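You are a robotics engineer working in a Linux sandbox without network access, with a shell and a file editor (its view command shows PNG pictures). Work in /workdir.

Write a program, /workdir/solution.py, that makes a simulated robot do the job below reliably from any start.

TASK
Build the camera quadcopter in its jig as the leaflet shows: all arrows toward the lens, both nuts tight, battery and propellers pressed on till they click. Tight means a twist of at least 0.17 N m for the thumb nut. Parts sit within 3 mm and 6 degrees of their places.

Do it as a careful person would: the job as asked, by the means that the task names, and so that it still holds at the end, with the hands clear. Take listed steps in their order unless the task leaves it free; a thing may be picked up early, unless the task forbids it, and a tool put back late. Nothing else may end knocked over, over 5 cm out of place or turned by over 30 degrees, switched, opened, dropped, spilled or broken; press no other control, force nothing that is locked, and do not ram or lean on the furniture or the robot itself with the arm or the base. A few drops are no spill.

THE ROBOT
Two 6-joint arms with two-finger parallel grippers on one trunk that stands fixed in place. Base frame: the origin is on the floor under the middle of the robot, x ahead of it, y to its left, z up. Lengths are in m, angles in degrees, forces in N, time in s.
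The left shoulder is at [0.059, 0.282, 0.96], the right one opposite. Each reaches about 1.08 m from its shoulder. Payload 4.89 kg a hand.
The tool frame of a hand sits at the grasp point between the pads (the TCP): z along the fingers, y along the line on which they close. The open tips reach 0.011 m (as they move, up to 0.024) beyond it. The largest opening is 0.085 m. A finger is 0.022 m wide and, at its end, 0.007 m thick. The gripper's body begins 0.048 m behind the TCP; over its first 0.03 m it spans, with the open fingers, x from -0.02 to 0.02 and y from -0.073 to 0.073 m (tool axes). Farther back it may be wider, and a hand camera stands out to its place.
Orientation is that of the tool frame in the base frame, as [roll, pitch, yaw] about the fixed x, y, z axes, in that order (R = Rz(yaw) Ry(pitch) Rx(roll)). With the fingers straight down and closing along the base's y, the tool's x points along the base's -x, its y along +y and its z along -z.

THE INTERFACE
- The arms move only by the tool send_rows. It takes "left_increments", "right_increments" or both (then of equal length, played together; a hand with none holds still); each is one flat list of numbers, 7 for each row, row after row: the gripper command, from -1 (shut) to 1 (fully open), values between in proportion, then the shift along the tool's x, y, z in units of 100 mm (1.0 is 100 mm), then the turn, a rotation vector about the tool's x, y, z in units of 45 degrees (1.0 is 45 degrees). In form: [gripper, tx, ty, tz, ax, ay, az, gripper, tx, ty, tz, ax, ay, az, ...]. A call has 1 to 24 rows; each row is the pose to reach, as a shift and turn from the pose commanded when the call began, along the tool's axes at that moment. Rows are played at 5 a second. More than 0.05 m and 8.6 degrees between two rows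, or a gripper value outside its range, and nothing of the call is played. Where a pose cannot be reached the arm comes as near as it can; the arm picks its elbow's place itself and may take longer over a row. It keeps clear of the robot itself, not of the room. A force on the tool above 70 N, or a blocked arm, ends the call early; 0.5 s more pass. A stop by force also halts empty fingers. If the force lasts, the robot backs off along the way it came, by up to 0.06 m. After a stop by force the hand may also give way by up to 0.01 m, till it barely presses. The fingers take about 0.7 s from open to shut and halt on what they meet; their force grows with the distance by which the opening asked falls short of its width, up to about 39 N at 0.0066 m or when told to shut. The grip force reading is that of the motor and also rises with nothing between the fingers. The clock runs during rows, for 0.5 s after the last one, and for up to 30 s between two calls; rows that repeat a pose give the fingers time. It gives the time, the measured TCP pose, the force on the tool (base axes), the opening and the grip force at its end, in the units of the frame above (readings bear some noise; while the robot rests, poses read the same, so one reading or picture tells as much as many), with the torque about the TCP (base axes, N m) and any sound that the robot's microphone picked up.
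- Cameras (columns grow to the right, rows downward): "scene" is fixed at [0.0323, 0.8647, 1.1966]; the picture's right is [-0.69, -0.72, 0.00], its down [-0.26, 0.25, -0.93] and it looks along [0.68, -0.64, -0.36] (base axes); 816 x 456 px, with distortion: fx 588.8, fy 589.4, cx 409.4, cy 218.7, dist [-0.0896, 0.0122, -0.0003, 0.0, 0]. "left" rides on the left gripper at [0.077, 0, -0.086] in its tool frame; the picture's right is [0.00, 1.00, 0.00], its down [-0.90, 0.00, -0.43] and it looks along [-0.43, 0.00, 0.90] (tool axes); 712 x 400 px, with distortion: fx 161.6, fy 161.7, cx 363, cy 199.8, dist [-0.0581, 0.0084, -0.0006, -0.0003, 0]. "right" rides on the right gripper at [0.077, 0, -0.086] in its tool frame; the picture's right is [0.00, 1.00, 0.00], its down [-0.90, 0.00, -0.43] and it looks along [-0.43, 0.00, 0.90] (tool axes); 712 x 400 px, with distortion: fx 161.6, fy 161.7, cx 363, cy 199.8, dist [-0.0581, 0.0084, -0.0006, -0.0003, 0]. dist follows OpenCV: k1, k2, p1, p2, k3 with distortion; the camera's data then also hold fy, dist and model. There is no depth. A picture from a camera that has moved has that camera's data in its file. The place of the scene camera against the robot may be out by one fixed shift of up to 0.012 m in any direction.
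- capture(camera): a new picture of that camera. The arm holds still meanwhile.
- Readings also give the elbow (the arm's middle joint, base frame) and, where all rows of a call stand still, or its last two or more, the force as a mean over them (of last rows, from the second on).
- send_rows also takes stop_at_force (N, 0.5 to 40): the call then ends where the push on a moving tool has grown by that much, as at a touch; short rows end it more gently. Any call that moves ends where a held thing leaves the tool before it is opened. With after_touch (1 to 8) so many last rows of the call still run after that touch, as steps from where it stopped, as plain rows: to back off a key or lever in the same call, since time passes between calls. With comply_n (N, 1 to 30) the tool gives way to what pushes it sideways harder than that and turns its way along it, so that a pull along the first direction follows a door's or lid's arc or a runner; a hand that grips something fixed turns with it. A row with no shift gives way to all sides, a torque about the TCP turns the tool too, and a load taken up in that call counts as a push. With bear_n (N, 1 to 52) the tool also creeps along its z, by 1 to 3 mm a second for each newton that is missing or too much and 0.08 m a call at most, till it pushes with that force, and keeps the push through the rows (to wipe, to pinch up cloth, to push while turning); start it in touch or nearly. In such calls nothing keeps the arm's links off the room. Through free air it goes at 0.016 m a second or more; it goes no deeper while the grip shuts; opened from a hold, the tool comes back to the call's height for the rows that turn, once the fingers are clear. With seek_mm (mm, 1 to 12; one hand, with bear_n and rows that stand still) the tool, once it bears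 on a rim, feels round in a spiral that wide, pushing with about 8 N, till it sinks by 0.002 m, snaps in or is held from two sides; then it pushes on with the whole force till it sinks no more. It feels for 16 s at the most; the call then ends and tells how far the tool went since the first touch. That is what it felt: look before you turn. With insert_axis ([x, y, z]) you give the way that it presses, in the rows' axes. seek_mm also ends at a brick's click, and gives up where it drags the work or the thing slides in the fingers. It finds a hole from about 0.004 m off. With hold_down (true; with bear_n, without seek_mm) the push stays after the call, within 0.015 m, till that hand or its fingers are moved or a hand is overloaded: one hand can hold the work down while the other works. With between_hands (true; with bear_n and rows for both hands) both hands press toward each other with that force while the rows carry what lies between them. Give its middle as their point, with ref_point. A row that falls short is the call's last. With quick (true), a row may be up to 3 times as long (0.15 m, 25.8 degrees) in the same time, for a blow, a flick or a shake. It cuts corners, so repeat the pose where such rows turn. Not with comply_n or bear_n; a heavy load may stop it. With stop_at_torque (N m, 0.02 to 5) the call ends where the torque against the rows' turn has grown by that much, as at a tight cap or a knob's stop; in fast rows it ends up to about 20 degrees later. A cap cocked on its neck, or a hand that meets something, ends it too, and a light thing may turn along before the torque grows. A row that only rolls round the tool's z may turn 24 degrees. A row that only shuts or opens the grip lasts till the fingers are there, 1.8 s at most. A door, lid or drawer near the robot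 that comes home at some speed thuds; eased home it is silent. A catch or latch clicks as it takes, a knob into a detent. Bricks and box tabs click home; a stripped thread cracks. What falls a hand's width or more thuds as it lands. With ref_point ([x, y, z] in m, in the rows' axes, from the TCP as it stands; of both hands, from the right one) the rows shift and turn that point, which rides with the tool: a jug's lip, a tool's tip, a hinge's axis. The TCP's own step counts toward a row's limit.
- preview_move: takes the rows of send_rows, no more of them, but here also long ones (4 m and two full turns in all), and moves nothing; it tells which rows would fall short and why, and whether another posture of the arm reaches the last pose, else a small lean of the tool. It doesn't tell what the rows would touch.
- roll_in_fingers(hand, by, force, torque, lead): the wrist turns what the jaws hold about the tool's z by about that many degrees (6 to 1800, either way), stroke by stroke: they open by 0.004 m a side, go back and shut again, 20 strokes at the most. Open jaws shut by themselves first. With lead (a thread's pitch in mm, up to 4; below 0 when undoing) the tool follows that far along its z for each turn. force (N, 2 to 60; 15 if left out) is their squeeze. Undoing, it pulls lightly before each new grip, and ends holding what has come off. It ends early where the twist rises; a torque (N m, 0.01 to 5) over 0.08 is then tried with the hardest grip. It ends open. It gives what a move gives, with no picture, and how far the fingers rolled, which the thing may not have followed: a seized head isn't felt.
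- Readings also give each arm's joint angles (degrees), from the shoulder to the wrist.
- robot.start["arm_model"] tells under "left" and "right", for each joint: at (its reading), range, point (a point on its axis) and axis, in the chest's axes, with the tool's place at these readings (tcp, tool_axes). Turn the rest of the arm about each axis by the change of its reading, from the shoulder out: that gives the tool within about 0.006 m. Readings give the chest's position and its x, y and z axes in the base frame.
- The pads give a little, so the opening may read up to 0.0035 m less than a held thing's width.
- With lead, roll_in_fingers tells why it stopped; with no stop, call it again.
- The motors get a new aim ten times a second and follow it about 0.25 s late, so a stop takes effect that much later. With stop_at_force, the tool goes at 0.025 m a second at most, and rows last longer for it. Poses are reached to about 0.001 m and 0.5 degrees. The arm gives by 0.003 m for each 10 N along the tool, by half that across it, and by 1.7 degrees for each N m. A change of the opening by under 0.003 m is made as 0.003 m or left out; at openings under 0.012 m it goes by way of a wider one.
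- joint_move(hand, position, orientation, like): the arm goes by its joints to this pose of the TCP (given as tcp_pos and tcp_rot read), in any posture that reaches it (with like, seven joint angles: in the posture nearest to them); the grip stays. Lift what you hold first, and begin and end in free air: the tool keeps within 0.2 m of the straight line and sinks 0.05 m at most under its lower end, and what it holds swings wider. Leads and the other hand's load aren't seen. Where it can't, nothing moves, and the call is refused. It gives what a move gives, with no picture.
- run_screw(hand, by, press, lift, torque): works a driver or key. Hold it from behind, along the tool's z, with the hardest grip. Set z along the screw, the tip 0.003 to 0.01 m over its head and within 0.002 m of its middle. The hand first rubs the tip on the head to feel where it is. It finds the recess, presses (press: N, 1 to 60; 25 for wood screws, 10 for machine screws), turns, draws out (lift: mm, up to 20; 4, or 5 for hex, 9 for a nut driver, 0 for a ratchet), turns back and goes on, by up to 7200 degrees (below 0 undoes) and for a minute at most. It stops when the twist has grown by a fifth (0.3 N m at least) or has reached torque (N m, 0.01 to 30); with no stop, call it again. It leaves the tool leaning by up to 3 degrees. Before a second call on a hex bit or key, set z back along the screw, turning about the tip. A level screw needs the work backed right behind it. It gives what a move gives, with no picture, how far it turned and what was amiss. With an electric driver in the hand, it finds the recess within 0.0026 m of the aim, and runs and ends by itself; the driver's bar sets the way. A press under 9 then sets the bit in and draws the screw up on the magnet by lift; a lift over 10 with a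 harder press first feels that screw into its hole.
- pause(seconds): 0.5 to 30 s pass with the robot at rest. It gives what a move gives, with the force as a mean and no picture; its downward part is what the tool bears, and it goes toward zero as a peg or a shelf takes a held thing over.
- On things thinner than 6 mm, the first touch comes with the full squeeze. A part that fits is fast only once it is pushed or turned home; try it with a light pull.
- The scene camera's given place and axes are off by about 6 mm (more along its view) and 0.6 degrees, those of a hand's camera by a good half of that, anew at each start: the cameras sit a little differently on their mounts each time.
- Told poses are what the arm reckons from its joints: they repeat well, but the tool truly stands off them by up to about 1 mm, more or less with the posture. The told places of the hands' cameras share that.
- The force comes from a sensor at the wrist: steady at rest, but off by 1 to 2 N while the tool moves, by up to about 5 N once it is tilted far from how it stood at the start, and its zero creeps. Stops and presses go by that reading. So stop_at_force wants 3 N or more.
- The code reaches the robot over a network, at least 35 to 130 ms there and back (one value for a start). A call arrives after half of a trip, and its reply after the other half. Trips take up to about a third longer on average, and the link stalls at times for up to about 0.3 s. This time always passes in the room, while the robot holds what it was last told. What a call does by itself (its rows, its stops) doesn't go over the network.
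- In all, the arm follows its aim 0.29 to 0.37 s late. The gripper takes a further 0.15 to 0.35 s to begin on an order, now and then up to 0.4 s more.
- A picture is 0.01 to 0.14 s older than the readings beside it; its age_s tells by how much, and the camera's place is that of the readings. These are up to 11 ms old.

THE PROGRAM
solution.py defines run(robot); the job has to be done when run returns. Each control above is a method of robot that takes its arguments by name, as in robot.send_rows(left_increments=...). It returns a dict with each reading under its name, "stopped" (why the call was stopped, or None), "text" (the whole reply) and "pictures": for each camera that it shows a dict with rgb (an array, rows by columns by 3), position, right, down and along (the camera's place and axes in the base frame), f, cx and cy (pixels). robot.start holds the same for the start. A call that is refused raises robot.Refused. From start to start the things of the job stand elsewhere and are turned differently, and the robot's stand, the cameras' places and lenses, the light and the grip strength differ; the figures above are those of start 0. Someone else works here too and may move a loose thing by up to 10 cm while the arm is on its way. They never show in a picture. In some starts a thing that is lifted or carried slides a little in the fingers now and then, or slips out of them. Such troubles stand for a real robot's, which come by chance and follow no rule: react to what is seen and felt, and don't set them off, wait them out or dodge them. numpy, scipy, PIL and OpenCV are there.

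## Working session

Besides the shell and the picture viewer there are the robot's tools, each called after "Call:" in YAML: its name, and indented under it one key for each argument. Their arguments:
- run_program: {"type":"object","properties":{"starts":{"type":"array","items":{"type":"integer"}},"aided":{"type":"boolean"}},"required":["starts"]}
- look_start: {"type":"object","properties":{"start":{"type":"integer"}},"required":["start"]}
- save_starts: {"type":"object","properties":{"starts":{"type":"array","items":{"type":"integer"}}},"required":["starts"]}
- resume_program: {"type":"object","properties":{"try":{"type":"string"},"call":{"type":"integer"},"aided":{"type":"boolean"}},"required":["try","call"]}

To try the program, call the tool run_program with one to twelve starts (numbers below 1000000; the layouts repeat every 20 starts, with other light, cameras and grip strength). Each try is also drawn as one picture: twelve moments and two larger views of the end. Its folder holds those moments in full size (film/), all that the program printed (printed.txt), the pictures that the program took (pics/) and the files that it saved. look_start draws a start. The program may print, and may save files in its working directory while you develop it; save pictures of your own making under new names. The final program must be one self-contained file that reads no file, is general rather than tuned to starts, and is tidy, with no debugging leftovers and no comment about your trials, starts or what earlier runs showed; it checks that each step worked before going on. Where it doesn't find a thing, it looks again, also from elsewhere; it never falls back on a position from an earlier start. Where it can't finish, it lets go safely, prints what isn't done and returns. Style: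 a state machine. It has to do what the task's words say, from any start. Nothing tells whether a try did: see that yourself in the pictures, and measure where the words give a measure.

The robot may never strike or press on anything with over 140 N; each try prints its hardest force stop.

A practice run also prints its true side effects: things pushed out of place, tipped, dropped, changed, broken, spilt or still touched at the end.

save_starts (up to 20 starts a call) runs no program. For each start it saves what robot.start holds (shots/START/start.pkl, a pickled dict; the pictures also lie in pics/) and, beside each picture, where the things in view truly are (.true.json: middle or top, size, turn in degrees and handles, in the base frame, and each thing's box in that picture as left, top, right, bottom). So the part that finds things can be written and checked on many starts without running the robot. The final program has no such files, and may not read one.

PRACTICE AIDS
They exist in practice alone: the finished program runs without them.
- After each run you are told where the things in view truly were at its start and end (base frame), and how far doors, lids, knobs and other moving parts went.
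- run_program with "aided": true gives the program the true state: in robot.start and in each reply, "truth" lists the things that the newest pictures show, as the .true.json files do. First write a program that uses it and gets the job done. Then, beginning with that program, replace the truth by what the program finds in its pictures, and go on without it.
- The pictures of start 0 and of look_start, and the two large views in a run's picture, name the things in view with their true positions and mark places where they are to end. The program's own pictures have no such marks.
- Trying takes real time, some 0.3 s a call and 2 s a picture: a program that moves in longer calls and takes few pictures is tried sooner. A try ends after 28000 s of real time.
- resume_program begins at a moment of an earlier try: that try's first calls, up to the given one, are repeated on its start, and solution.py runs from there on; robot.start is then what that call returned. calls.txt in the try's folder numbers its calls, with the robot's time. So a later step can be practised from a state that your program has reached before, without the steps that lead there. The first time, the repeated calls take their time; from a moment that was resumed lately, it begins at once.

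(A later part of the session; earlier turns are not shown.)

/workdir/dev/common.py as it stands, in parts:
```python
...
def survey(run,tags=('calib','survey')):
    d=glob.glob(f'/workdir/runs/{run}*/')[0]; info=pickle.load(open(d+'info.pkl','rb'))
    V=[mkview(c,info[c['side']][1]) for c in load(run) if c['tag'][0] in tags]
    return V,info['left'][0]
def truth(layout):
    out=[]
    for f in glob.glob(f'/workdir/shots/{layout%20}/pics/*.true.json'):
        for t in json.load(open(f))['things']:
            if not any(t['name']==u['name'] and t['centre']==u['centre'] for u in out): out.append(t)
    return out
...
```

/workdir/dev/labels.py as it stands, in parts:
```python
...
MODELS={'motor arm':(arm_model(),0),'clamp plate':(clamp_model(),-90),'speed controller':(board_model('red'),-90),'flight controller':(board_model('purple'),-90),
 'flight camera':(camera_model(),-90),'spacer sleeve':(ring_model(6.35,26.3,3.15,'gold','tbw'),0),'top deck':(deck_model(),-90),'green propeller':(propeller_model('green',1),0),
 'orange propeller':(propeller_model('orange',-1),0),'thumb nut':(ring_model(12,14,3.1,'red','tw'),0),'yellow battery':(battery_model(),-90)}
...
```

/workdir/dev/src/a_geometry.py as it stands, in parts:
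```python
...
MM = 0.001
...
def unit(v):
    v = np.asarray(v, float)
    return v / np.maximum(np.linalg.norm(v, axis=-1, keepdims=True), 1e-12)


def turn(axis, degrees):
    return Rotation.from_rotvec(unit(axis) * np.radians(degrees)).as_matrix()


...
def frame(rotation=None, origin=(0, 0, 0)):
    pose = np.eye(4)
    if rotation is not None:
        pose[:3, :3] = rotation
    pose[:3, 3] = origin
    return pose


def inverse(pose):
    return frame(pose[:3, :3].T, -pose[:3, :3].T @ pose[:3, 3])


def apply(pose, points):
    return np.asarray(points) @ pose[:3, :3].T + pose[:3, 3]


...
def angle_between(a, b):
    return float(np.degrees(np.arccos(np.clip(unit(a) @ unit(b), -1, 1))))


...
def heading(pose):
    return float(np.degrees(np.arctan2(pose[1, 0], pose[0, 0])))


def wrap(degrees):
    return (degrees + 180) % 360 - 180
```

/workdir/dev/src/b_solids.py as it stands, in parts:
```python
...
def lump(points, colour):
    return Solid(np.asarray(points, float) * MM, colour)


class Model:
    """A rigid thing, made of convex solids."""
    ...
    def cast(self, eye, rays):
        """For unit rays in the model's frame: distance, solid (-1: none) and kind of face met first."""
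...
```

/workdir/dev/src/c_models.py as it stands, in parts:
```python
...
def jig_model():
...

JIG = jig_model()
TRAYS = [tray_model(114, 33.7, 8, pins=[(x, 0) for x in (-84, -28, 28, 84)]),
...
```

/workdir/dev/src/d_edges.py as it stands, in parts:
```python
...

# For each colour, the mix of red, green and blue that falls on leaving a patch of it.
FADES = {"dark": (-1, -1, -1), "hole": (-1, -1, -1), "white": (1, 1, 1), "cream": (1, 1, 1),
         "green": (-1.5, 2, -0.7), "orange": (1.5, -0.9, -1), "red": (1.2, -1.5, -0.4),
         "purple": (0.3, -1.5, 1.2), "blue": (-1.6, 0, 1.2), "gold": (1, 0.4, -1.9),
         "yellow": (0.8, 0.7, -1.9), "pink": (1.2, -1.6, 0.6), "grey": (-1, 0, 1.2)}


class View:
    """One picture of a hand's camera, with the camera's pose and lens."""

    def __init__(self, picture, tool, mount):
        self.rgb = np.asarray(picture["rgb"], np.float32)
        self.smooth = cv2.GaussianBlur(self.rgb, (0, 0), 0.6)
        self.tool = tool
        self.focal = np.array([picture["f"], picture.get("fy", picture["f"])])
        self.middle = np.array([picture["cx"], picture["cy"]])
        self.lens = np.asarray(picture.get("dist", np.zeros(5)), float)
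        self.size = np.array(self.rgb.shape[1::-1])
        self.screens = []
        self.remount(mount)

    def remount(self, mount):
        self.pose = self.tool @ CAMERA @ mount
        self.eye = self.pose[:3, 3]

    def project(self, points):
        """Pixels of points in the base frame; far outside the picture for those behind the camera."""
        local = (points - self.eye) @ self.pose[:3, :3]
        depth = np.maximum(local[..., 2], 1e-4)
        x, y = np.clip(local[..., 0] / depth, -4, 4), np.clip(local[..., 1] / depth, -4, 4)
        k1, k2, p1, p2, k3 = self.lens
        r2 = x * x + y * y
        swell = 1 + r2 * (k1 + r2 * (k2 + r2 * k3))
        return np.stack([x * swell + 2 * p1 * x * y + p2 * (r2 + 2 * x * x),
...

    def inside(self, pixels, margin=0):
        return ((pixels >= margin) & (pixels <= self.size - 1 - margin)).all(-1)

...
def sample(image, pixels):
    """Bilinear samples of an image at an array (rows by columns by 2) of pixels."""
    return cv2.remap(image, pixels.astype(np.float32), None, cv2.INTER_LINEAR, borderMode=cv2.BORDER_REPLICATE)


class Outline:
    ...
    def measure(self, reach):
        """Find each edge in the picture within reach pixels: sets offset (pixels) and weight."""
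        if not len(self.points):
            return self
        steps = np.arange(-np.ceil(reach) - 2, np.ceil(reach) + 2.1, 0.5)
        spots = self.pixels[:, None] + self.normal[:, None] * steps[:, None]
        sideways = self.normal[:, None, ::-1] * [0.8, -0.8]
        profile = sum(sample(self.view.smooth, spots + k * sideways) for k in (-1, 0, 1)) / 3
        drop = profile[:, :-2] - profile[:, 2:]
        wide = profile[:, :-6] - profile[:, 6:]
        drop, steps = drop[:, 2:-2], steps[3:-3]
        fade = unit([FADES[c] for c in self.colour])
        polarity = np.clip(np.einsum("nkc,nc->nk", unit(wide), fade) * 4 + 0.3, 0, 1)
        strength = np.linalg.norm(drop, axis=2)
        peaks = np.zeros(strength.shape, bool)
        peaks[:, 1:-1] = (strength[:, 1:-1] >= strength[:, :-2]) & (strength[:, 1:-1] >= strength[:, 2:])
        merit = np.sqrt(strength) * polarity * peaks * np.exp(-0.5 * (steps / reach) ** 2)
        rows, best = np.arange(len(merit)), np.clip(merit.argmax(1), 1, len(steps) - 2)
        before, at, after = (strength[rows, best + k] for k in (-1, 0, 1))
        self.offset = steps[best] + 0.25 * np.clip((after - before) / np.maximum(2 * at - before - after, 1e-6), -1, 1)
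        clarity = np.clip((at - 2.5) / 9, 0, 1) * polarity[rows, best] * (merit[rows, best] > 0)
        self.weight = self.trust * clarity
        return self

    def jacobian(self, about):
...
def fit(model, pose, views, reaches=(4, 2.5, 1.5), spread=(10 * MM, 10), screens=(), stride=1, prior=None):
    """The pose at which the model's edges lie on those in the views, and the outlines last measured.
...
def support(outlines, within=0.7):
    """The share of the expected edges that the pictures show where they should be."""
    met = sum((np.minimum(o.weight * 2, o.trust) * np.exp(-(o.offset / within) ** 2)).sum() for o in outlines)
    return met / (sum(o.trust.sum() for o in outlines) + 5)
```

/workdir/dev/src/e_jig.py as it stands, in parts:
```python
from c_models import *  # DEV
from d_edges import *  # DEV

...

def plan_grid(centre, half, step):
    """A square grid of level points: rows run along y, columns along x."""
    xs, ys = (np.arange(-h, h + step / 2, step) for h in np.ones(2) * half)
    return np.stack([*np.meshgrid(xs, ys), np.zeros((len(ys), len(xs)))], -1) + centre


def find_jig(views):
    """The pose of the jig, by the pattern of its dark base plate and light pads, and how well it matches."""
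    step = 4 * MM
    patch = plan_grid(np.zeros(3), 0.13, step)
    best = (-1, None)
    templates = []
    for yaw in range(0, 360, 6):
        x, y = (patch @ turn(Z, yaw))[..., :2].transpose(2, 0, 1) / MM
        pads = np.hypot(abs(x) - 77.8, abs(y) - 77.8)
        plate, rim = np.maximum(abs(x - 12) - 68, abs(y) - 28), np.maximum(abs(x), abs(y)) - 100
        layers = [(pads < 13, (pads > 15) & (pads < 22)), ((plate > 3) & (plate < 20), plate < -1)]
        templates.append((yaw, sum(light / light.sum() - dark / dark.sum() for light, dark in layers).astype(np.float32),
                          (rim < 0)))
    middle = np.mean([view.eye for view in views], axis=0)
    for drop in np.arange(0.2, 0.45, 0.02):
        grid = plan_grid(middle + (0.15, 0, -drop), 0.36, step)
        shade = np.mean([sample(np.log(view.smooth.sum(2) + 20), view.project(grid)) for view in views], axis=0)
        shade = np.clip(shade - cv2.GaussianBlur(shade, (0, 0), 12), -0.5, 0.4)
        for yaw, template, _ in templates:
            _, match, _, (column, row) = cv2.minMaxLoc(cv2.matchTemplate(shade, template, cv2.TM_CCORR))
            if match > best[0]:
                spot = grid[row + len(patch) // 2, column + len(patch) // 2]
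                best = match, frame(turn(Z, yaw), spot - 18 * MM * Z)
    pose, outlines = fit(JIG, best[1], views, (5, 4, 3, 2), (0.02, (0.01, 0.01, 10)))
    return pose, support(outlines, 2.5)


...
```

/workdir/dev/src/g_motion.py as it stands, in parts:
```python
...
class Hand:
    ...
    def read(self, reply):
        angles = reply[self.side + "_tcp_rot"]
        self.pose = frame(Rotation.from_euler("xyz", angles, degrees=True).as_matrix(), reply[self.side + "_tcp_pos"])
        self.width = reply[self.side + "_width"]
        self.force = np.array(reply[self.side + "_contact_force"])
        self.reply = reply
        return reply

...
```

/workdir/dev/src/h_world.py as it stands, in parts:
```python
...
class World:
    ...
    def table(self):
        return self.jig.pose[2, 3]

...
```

```bash
cd /workdir; python3 - <<'EOF'
p='dev/src/d_edges.py'; s=open(p).read()
a=s.index('# For each colour'); b=s.index('class View')
s=s[:a]+'''# For each colour, the mix of red, green and blue that falls on leaving a patch of it.
FADES = {"dark": (-1, -1, -1), "hole": (-1, -1, -1), "white": (1, 1, 1), "green": (-1.5, 2, -0.7),
         "orange": (1.5, -0.9, -1), "red": (1.2, -1.5, -0.4), "purple": (0.3, -1.5, 1.2), "blue": (-1.6, 0, 1.2),
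         "yellow": (0.9, 0.5, -1.9), "pink": (1.2, -1.6, 0.6), "grey": (-1, 0, 1.2)}

# Each colour against the table top's, in logarithms: lightness and its spread; red less green, yellow less blue,
# and their spread along and across the line from the table's colour.
TINTS = {"table": (-0.1, 0.25, 0, 0, 0.045, 0.045), "grey": (-0.05, 0.25, -0.11, -0.22, 0.05, 0.04),
         "dark": (-1.2, 0.35, -0.07, -0.15, 0.11, 0.09), "white": (0.4, 0.15, -0.09, -0.15, 0.05, 0.05),
         "pink": (-0.1, 0.3, 0.2, -0.1, 0.05, 0.05), "blue": (-0.7, 0.4, -0.45, -0.8, 0.2, 0.1),
         "purple": (-0.8, 0.4, 0.25, -0.7, 0.22, 0.11), "red": (-1.0, 0.4, 1.05, 0.53, 0.33, 0.14),
         "orange": (-0.5, 0.4, 0.5, 0.8, 0.25, 0.1), "yellow": (-0.4, 0.4, 0.12, 0.75, 0.25, 0.08),
         "green": (-0.6, 0.45, -0.7, 0.09, 0.22, 0.11)}
TINT_AXES = np.array([(1 / 3, 1 / 3, 1 / 3), (1, -1, 0), (0.5, 0.5, -1)])
TINT_LOW, TINT_STEP, TINT_SHAPE = np.array([-1.6, -1.0, -1.2]), np.array([0.1, 0.025, 0.025]), (24, 100, 100)


def tint_table():
    """For each colour, its chance at each cell of the space of tints."""
    light, red, yellow = (np.indices(TINT_SHAPE).reshape(3, -1).T * TINT_STEP + TINT_LOW).T
    likelihoods = []
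    for level, spread, a, b, along, across in TINTS.values():
        cos, sin = unit([a + 1e-9, b])
        distance = (((light - level) / spread) ** 2 + (((red - a) * cos + (yellow - b) * sin) / along) ** 2
                    + (((yellow - b) * cos - (red - a) * sin) / across) ** 2)
        likelihoods.append((1 + distance / 8) ** -6)
    return dict(zip(TINTS, (likelihoods / (np.sum(likelihoods, axis=0) + 0.003)).astype(np.float32)))


CHANCES = tint_table()


'''+s[b:]
s=s.replace('''        self.rgb = np.asarray(picture["rgb"], np.float32)
        self.smooth = cv2.GaussianBlur(self.rgb, (0, 0), 0.6)
''','''        self.rgb = picture["rgb"]  # DEV
        self.smooth = cv2.GaussianBlur(np.asarray(picture["rgb"], np.float32), (0, 0), 0.6)
''').replace("self.rgb.shape[1::-1]","self.smooth.shape[1::-1]").replace("        self.screens = []\n","        self.screens, self.tints = [], None\n")
s=s.replace('''    def inside(self''','''    def balance(self, jig):
        """Tell each pixel's tint from the colour of the table round the jig."""
        spots = np.array([(x, y, 0) for x in np.arange(-0.15, 0.22, 0.015) for y in np.arange(-0.55, 0.55, 0.015)])
        spots = apply(jig, spots[np.abs(spots).max(1) > 0.11])
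        spots = spots[self.open(self.project(spots))]
        nearest = spots[np.argsort(np.linalg.norm(spots - self.eye, axis=1))[:700]]
        if len(nearest) > 50:
            self.table_colour = np.median(sample(self.smooth, self.project(nearest)[None])[0], axis=0)
        tints = cv2.transform(cv2.log(self.smooth + 6) - np.log(self.table_colour + 6), TINT_AXES)
        cells = np.clip(np.rint((tints - TINT_LOW) / TINT_STEP), 0, np.array(TINT_SHAPE) - 1).astype(np.int32)
        self.tints = (cells[..., 0] * TINT_SHAPE[1] + cells[..., 1]) * TINT_SHAPE[2] + cells[..., 2]
        return self

    def tint_at(self, pixels):
        column, row = np.moveaxis(np.clip(np.rint(pixels), 0, self.size - 1).astype(int), -1, 0)
        return self.tints[row, column]

    def open(self, pixels):
        """Which pixels lie in the part of the picture that the fingers never cover."""
        return self.inside(pixels) & (pixels[..., 1] < self.middle[1] + 0.07 * self.focal[1])

    def inside(self''')
open(p,'w').write(s)
p='dev/src/c_models.py'; s=open(p).read()
s=s.replace('"cream"','"white"')
s=s.replace('JIG = jig_model()','''def leaflet_model():
    sheet = lump([(x, y, z) for y in (-208, 208) for x, z in ((0, 0), (-110, 250), (-200, 0))], "white")
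    sheet.rims = np.array([np.r_[0, y * MM, 0, Y, np.zeros(6)] for y in range(-204, 205, 6)])
    return Model([sheet])


JIG, LEAFLET = jig_model(), leaflet_model()''')
open(p,'w').write(s)
EOF
cat > /tmp/t.py <<'EOF'
import sys; sys.path[:0]=['/workdir/dev']
from common import *
PAL=dict(table=(190,170,130),grey=(130,130,150),dark=(0,0,0),white=(255,255,255),pink=(255,150,200),blue=(0,80,255),purple=(130,0,200),red=(255,0,0),orange=(255,130,0),yellow=(255,255,0),green=(0,200,0))
ims=[]
for s,k in ((52,3),(53,16),(55,17),(57,2),(58,5),(59,18)):
    V,J=survey(f'006_start{s}'); v=V[k]; t=time.time(); v.balance(J); dt=time.time()-t
    P=np.stack([CHANCES[c][v.tints] for c in PAL],-1); im=P@np.array(list(PAL.values()))+(1-P.sum(-1))[...,None]*np.array([0,255,255])
    ims+=[Image.fromarray(v.rgb[:260]),Image.fromarray(im[:260].astype('u1'))]
print(dt)
sheet(ims,cols=2,cell=(712,260))
EOF
python3 /tmp/t.py
```

```text
0.010277509689331055
```

View /tmp/a.png

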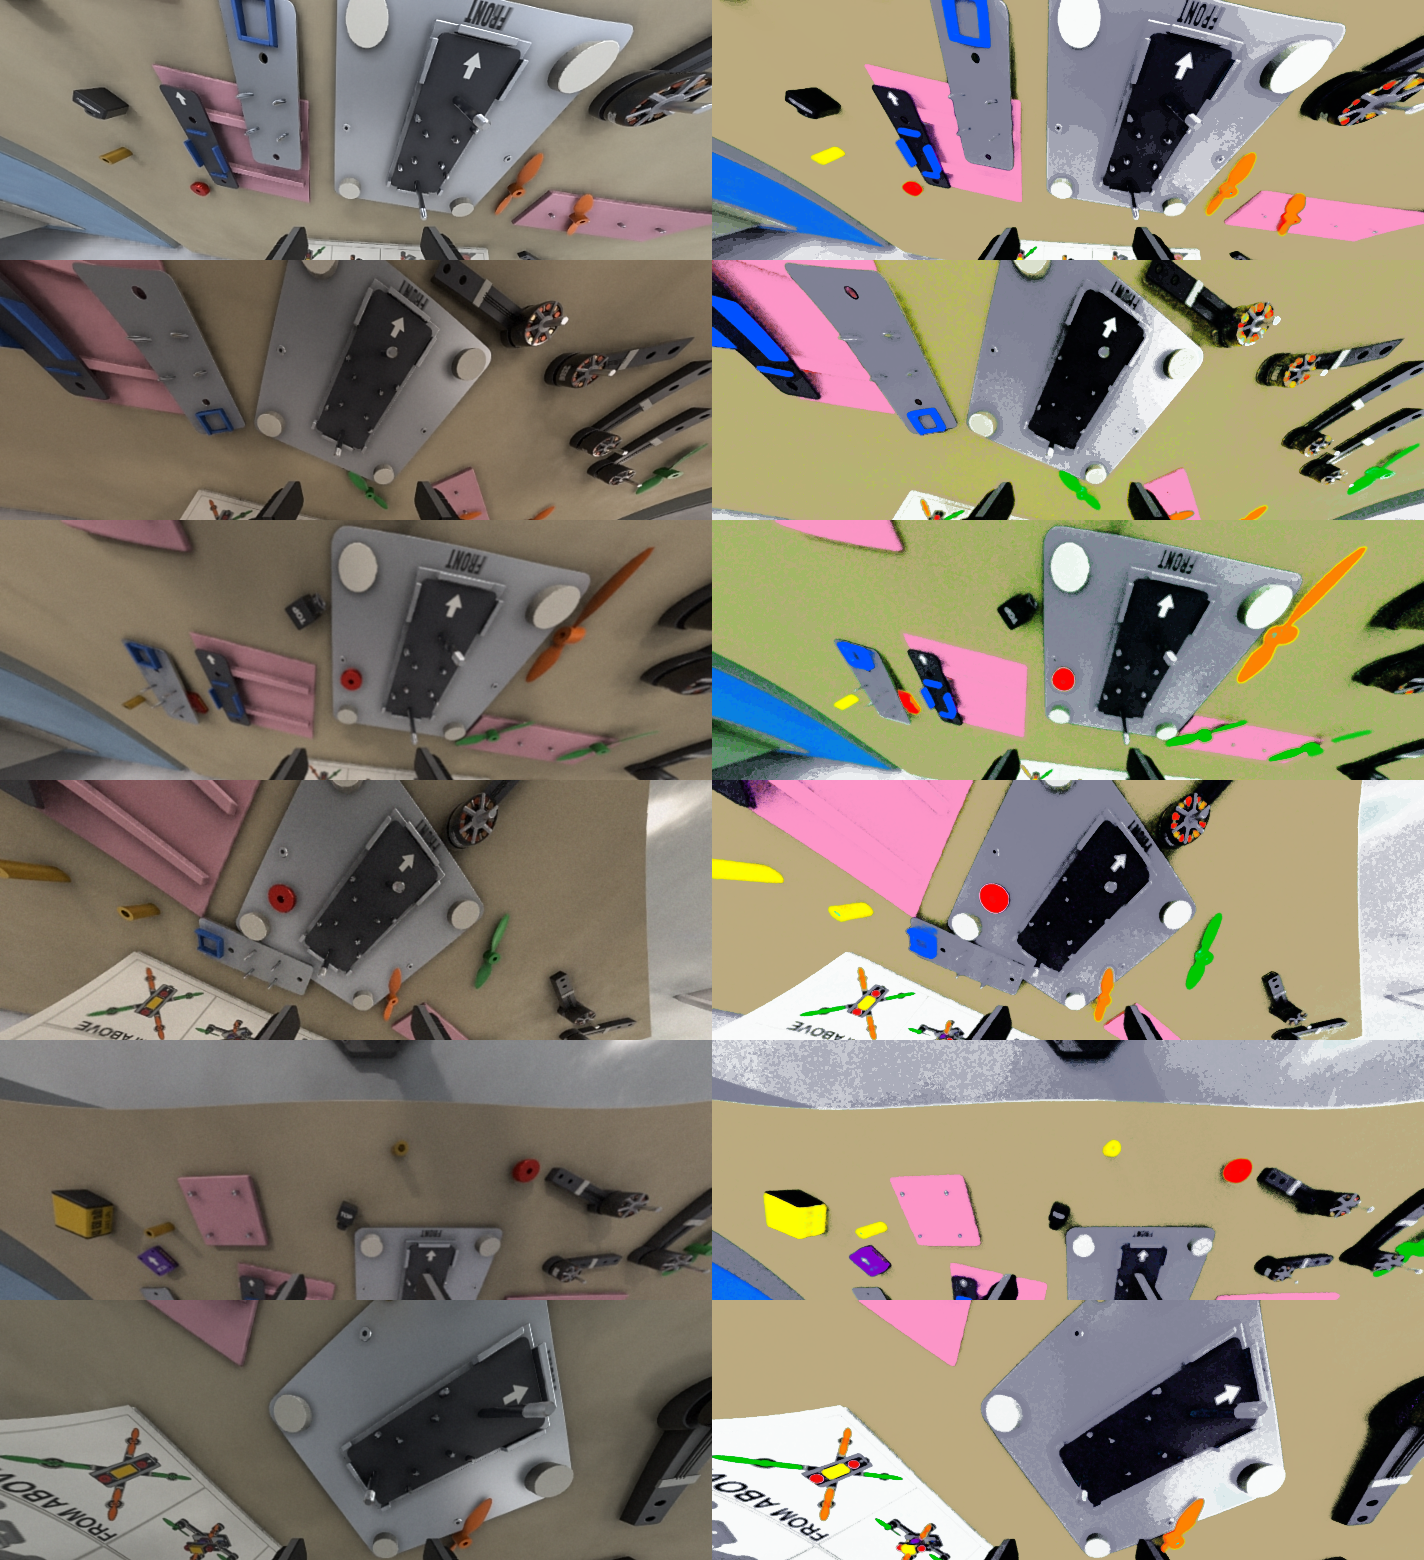

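```bash
cd /workdir; python3 - <<'EOF'
p='dev/src/d_edges.py'; s=open(p).read()
a=s.index('        if len(nearest) > 50:'); b=s.index('        cells = np.clip(np.rint((tints')
s=s[:a]+'''        tints = cv2.transform(cv2.log(self.smooth + 6), TINT_AXES)
        samples = sample(tints, self.project(nearest)[None])[0] if len(nearest) > 50 else tints[20:200:9, ::9].reshape(-1, 3)
        alike = np.linalg.norm(samples[:, None, 1:] - samples[::5, 1:], axis=2) < 0.035
        tints -= np.median(samples[alike[:, (alike.sum(0) * np.exp(6 * samples[::5, 2].clip(max=0.2))).argmax()]], axis=0)
'''+s[b:]
s=s.replace('''    return dict(zip(TINTS, (likelihoods / (np.sum(likelihoods, axis=0) + 0.003)).astype(np.float32)))
''','''    chances = dict(zip(TINTS, (likelihoods / (np.sum(likelihoods, axis=0) + 0.003)).astype(np.float32)))
    grey, dark, white = chances["grey"], chances["dark"], chances["white"]
    return dict(chances, grey=grey + 0.8 * white, dark=dark + 0.25 * grey, white=white + 0.3 * grey,
                hole=1 / (1 + np.exp(4 * (light + 0.8))).astype(np.float32),
                metal=1 - chances["table"] - chances["pink"] - chances["green"])
''')
s=s.replace('''        merit = np.sqrt(strength) * polarity''','''        likeness = self.likeness(spots[:, :-6], spots[:, 6:])
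        merit = np.sqrt(strength) * (0.25 + likeness) * polarity''')
s=s.replace('''        self.weight = self.trust * clarity
        return self
''','''        self.weight = self.trust * clarity * np.minimum(1, 0.4 + 1.5 * likeness[rows, best])
        return self

    def likeness(self, inner, outer):
        """How much more the inner pixels have each edge's colour than the outer ones."""
        likeness = np.full(inner.shape[:-1], 0.5)
        for colour in set(self.colour) if self.view.tints is not None else ():
            rows = self.colour == colour
            inside, outside = (CHANCES[colour][self.view.tint_at(pixels[rows])] for pixels in (inner, outer))
            likeness[rows] = inside * (1 - outside)
        return likeness
''')
open(p,'w').write(s)
EOF
cat > dev/src/f_search.py <<'EOF'
from c_models import *  # DEV
from d_edges import *  # DEV


# ---------------------------------------------------------------- finding things on the table

class Plan:
    """Maps, as from straight above, of how likely each colour is at some height over the table."""

    def __init__(self, views, centre, half, step=2.5 * MM):
        self.views, self.step = views, step
        self.grid = plan_grid(centre, half, step)
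        self.allowed = np.ones(self.grid.shape[:2], bool)
        self.sightings = functools.lru_cache(maxsize=None)(self.sightings)
        self.layer = functools.lru_cache(maxsize=None)(self.layer)

    def sightings(self, millimetres):
        """For each view: the cells it sees at this height, their tints, and how well it sees them."""
        result = []
        for view in self.views:
            drop = view.eye[2] - self.grid[0, 0, 2] - millimetres * MM
            aside = (self.grid[..., 0] - view.eye[0]) ** 2 + (self.grid[..., 1] - view.eye[1]) ** 2
            cells = np.flatnonzero(aside < (1.7 * drop) ** 2)
            pixels = view.project(self.grid.reshape(-1, 3)[cells] + millimetres * MM * Z)
            seen = view.open(pixels)
            cells = cells[seen]
            result.append((cells, view.tint_at(pixels[seen]), (1 + aside.ravel()[cells] / drop ** 2) ** -3 / drop))
        return result

    def layer(self, colour, millimetres):
        total, weights = np.zeros(self.allowed.size), np.full(self.allowed.size, 1e-3)
        for cells, tints, weight in self.sightings(millimetres):
            total[cells] += CHANCES[colour][tints] * weight
            weights[cells] += weight
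        return (total / weights).reshape(self.allowed.shape).astype(np.float32)

    def peaks(self, model, rest, lift, count, period=360):
        """The best (match, pose) pairs for a model that lies turned by rest, lift millimetres over the table."""
        pose, layers = stencil(model, tuple(rest.ravel()), self.step)
        size = len(layers[0][2])
        yaws = np.linspace(0, period, max(1, int(np.radians(period) * model.radius / (2 * self.step))), endpoint=False)
        best, best_yaw = np.zeros(self.allowed.shape, np.float32), np.zeros(self.allowed.shape)
        for yaw in yaws:
            spin = cv2.getRotationMatrix2D((size // 2, size // 2), -yaw, 1)
            match = sum(cv2.filter2D(self.layer(colour, 6 * round((height + lift) / 6)), -1,
                                     cv2.warpAffine(mask, spin, (size, size)), borderType=cv2.BORDER_CONSTANT)
                        for colour, height, mask in layers)
            better = match > best
            best[better], best_yaw[better] = match[better], yaw
        tops = np.argwhere((best == ndimage.maximum_filter(best, 5)) & (best > 0.12) & self.allowed)
        tops = sorted(map(tuple, tops), key=lambda cell: -best[cell])[:count]
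        return [(best[cell], frame(turn(Z, best_yaw[cell]), self.grid[cell] + lift * MM * Z) @ pose) for cell in tops]


def plan_grid(centre, half, step):
    """A grid of level points: rows run along y, columns along x."""
    xs, ys = (np.arange(-np.ceil(h / step), np.ceil(h / step) + 1) * step for h in np.ones(2) * half)
    return np.stack([*np.meshgrid(xs, ys), np.zeros((len(ys), len(xs)))], -1) + centre


def lying(model, rotation):
    """The pose of a model turned so, centred over the origin and standing on z = 0."""
    corners = model.vertices @ rotation.T
    return frame(rotation, np.r_[-(rotation @ model.centre)[:2], -corners[:, 2].min()])


@functools.lru_cache(maxsize=None)
def stencil(model, rest, step):
    """The model's look from above: for each colour its height and a mask that favours it and shuns its rim."""
    pose = lying(model, np.reshape(rest, (3, 3)))
    grid = plan_grid(np.zeros(3), model.radius + 8 * MM, step)
    fine = cv2.resize(grid, None, fx=3, fy=3)
    eye = 5 * Z
    depth, which, face = model.cast(apply(inverse(pose), eye), unit(fine - eye).reshape(-1, 3) @ pose[:3, :3])
    colours = model.colours(which, face).reshape(fine.shape[:2])
    layers = []
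    for colour in set(colours.ravel()) - {""}:
        patch = colours == colour
        away = ndimage.distance_transform_edt(~patch) * step / 3
        rim = (away > 1.5 * MM) & (away < 6 * MM)
        mask = cv2.resize((patch / patch.sum() - 0.7 * rim / rim.sum()).astype(np.float32), grid.shape[:2], interpolation=cv2.INTER_AREA)
        layers.append((colour, (eye[2] - np.median(depth[patch.ravel()])) / MM, 9 * mask, np.sqrt(patch.sum())))
    layers = [layer for layer in layers if layer[3] > 0.2 * max(other[3] for other in layers)]
    total = sum(layer[3] for layer in layers)
    return pose, [(colour, height, mask * np.float32(share / total)) for colour, height, mask, share in layers]


def best_views(views, point, count):
    """The views that show a point best."""
    shown = [view for view in views if view.open(view.project(point))]
    return sorted(shown, key=lambda view: np.linalg.norm((view.eye - point) * [1.3, 1.3, 1]))[:count]


def quality(outlines):
    """How well a fitted model agrees with the pictures, in its edges and in its colours."""
    alike = sum(o.trust @ o.likeness(o.pixels - 1.5 * o.normal, o.pixels + 1.5 * o.normal) for o in outlines)
    return float(np.sqrt(support(outlines, 0.9) * alike / (sum(o.trust.sum() for o in outlines) + 5)))
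EOF
python3 - <<'EOF'
p='/workdir/dev/src/e_jig.py'; s=open(p).read()
a=s.index('def plan_grid'); b=s.index('def find_jig')
s=s[:a]+s[b:]
s=s.replace("from d_edges import *  # DEV","from f_search import *  # DEV")
s=s.replace('''        plate, rim = np.maximum(abs(x - 12) - 68, abs(y) - 28), np.maximum(abs(x), abs(y)) - 100
''','''        plate = np.maximum(abs(x - 12) - 68, abs(y) - 28)
''').replace('''.astype(np.float32),
                          (rim < 0)))''','''.astype(np.float32)))''').replace("for yaw, template, _ in templates","for yaw, template in templates")
open(p,'w').write(s)
EOF
mv dev/src/f_search.py dev/src/e_search.py; mv dev/src/e_jig.py dev/src/f_jig.py; sed -i 's/from f_search/from e_search/' dev/src/f_jig.py
cat > /tmp/t.py <<'EOF'
import sys; sys.path[:0]=['/workdir/dev']
from labels import *
from e_search import *
cv2.setNumThreads(1)
PER={'spacer sleeve':1,'thumb nut':1,'green propeller':180,'orange propeller':180,'yellow battery':180}
N={'motor arm':4,'spacer sleeve':2,'thumb nut':2,'green propeller':2,'orange propeller':2}
for s in map(int,sys.argv[1:]):
    V,J=survey(f'006_start{s}'); [v.balance(J) for v in V]
    plan=Plan(V,J[:3,3]+(.04,0,0),(.28,.6)); TR=truth(s)
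    for name,(M,dy) in MODELS.items():
        t=time.time(); C=[]
        rests=[np.eye(3)]+([turn(X,90)] if 'prop' in name else [])
        for R in rests:
          for lift in(0,8): C+=plan.peaks(M,R,lift,N.get(name,1)+2,PER.get(name,360))
        t1=time.time(); out=[]
        for m,T in sorted(C,key=lambda c:-c[0]):
            c=apply(T,M.centre)
            if any(q>.55 and np.linalg.norm((apply(U,M.centre)-c)[:2])<.012 for q,_,U in out): continue
            T,o=fit(M,T,best_views(V,c,5),(7,5,3,2),(.01,15),stride=2); out.append((quality(o),m,T))
        txt=''
        for q,m,T in sorted(out,key=lambda c:-c[0])[:N.get(name,1)+2]:
            c=apply(T,M.centre); tt=[u for u in TR if u['name']==name and np.linalg.norm(np.array(u['centre'])[:2]-c[:2])<.01]
            txt+=f' | q{q:.2f} m{m:.2f} '+(f"T{np.linalg.norm(tt[0]['centre']-c)*1000:.0f} {wrap(heading(T)-tt[0]['yaw']-dy):.0f} {angle_between(T[:3,2],Z):.0f}/{tt[0]['tilt']}" if tt else '-')
        print(s,name[:8],f'{t1-t:.1f} {time.time()-t1:.1f}',txt)
EOF
python3 /tmp/t.py 55 52 2>&1 | tail -30
```

```text
55 motor ar 2.3 0.4  | q0.72 m0.45 T1 0 1/0 | q0.71 m0.45 T2 -1 2/0 | q0.70 m0.54 T1 -0 3/0 | q0.68 m0.48 T1 0 1/0 | q0.15 m0.44 - | q0.14 m0.42 -
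55 clamp pl 1.0 0.3  | q0.81 m0.76 T1 0 7/7 | q0.41 m0.56 - | q0.41 m0.66 -
55 speed co 1.0 0.2  | q0.24 m0.24 T10 -1 39/0 | q0.23 m0.25 T1 -0 4/0 | q0.11 m0.23 -
55 flight c 1.2 0.1  | q0.74 m0.68 T1 -0 1/0 | q0.14 m0.16 - | q0.09 m0.15 -
55 flight c 0.3 0.2  | q0.29 m0.59 - | q0.29 m0.61 - | q0.25 m0.59 -
Traceback (most recent call last):
  File "/tmp/t.py", line 14, in <module>
    for lift in(0,8): C+=plan.peaks(M,R,lift,N.get(name,1)+2,PER.get(name,360))
                         ~~~~~~~~~~^^^^^^^^^^^^^^^^^^^^^^^^^^^^^^^^^^^^^^^^^^^^
  File "/workdir/dev/src/e_search.py", line 45, in peaks
    match = sum(cv2.filter2D(self.layer(colour, 6 * round((height + lift) / 6)), -1,
  File "/workdir/dev/src/e_search.py", line 45, in <genexpr>
    match = sum(cv2.filter2D(self.layer(colour, 6 * round((height + lift) / 6)), -1,
                             ~~~~~~~~~~^^^^^^^^^^^^^^^^^^^^^^^^^^^^^^^^^^^^^^^^
  File "/workdir/dev/src/e_search.py", line 33, in layer
    total[cells] += CHANCES[colour][tints] * weight
                    ~~~~~~~^^^^^^^^
KeyError: np.str_('gold')
```

```bash
cd /workdir; ls; wc -l dev/src/*.py dev/*.py dev/exp/*.py
```

```text
dev
pics
runs
shots
solution.py
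start0
   76 dev/src/a_geometry.py
  178 dev/src/b_solids.py
   35 dev/src/c_hand_shape.py
  113 dev/src/c_models.py
  239 dev/src/d_edges.py
   97 dev/src/e_search.py
   50 dev/src/f_jig.py
  109 dev/src/g_motion.py
  117 dev/src/h_world.py
   16 dev/build.py
   83 dev/calib0.py
   67 dev/common.py
   19 dev/fake.py
   25 dev/jigs.py
   46 dev/labels.py
   31 dev/m_jig.py
   23 dev/m_jig2.py
   26 dev/m_jig3.py
   59 dev/m_parts.py
   21 dev/m_pins.py
   22 dev/ortho.py
   41 dev/shape.py
   18 dev/util.py
   36 dev/xarm.py
   13 dev/exp/first.py
   36 dev/exp/survey.py
 1596 total
```

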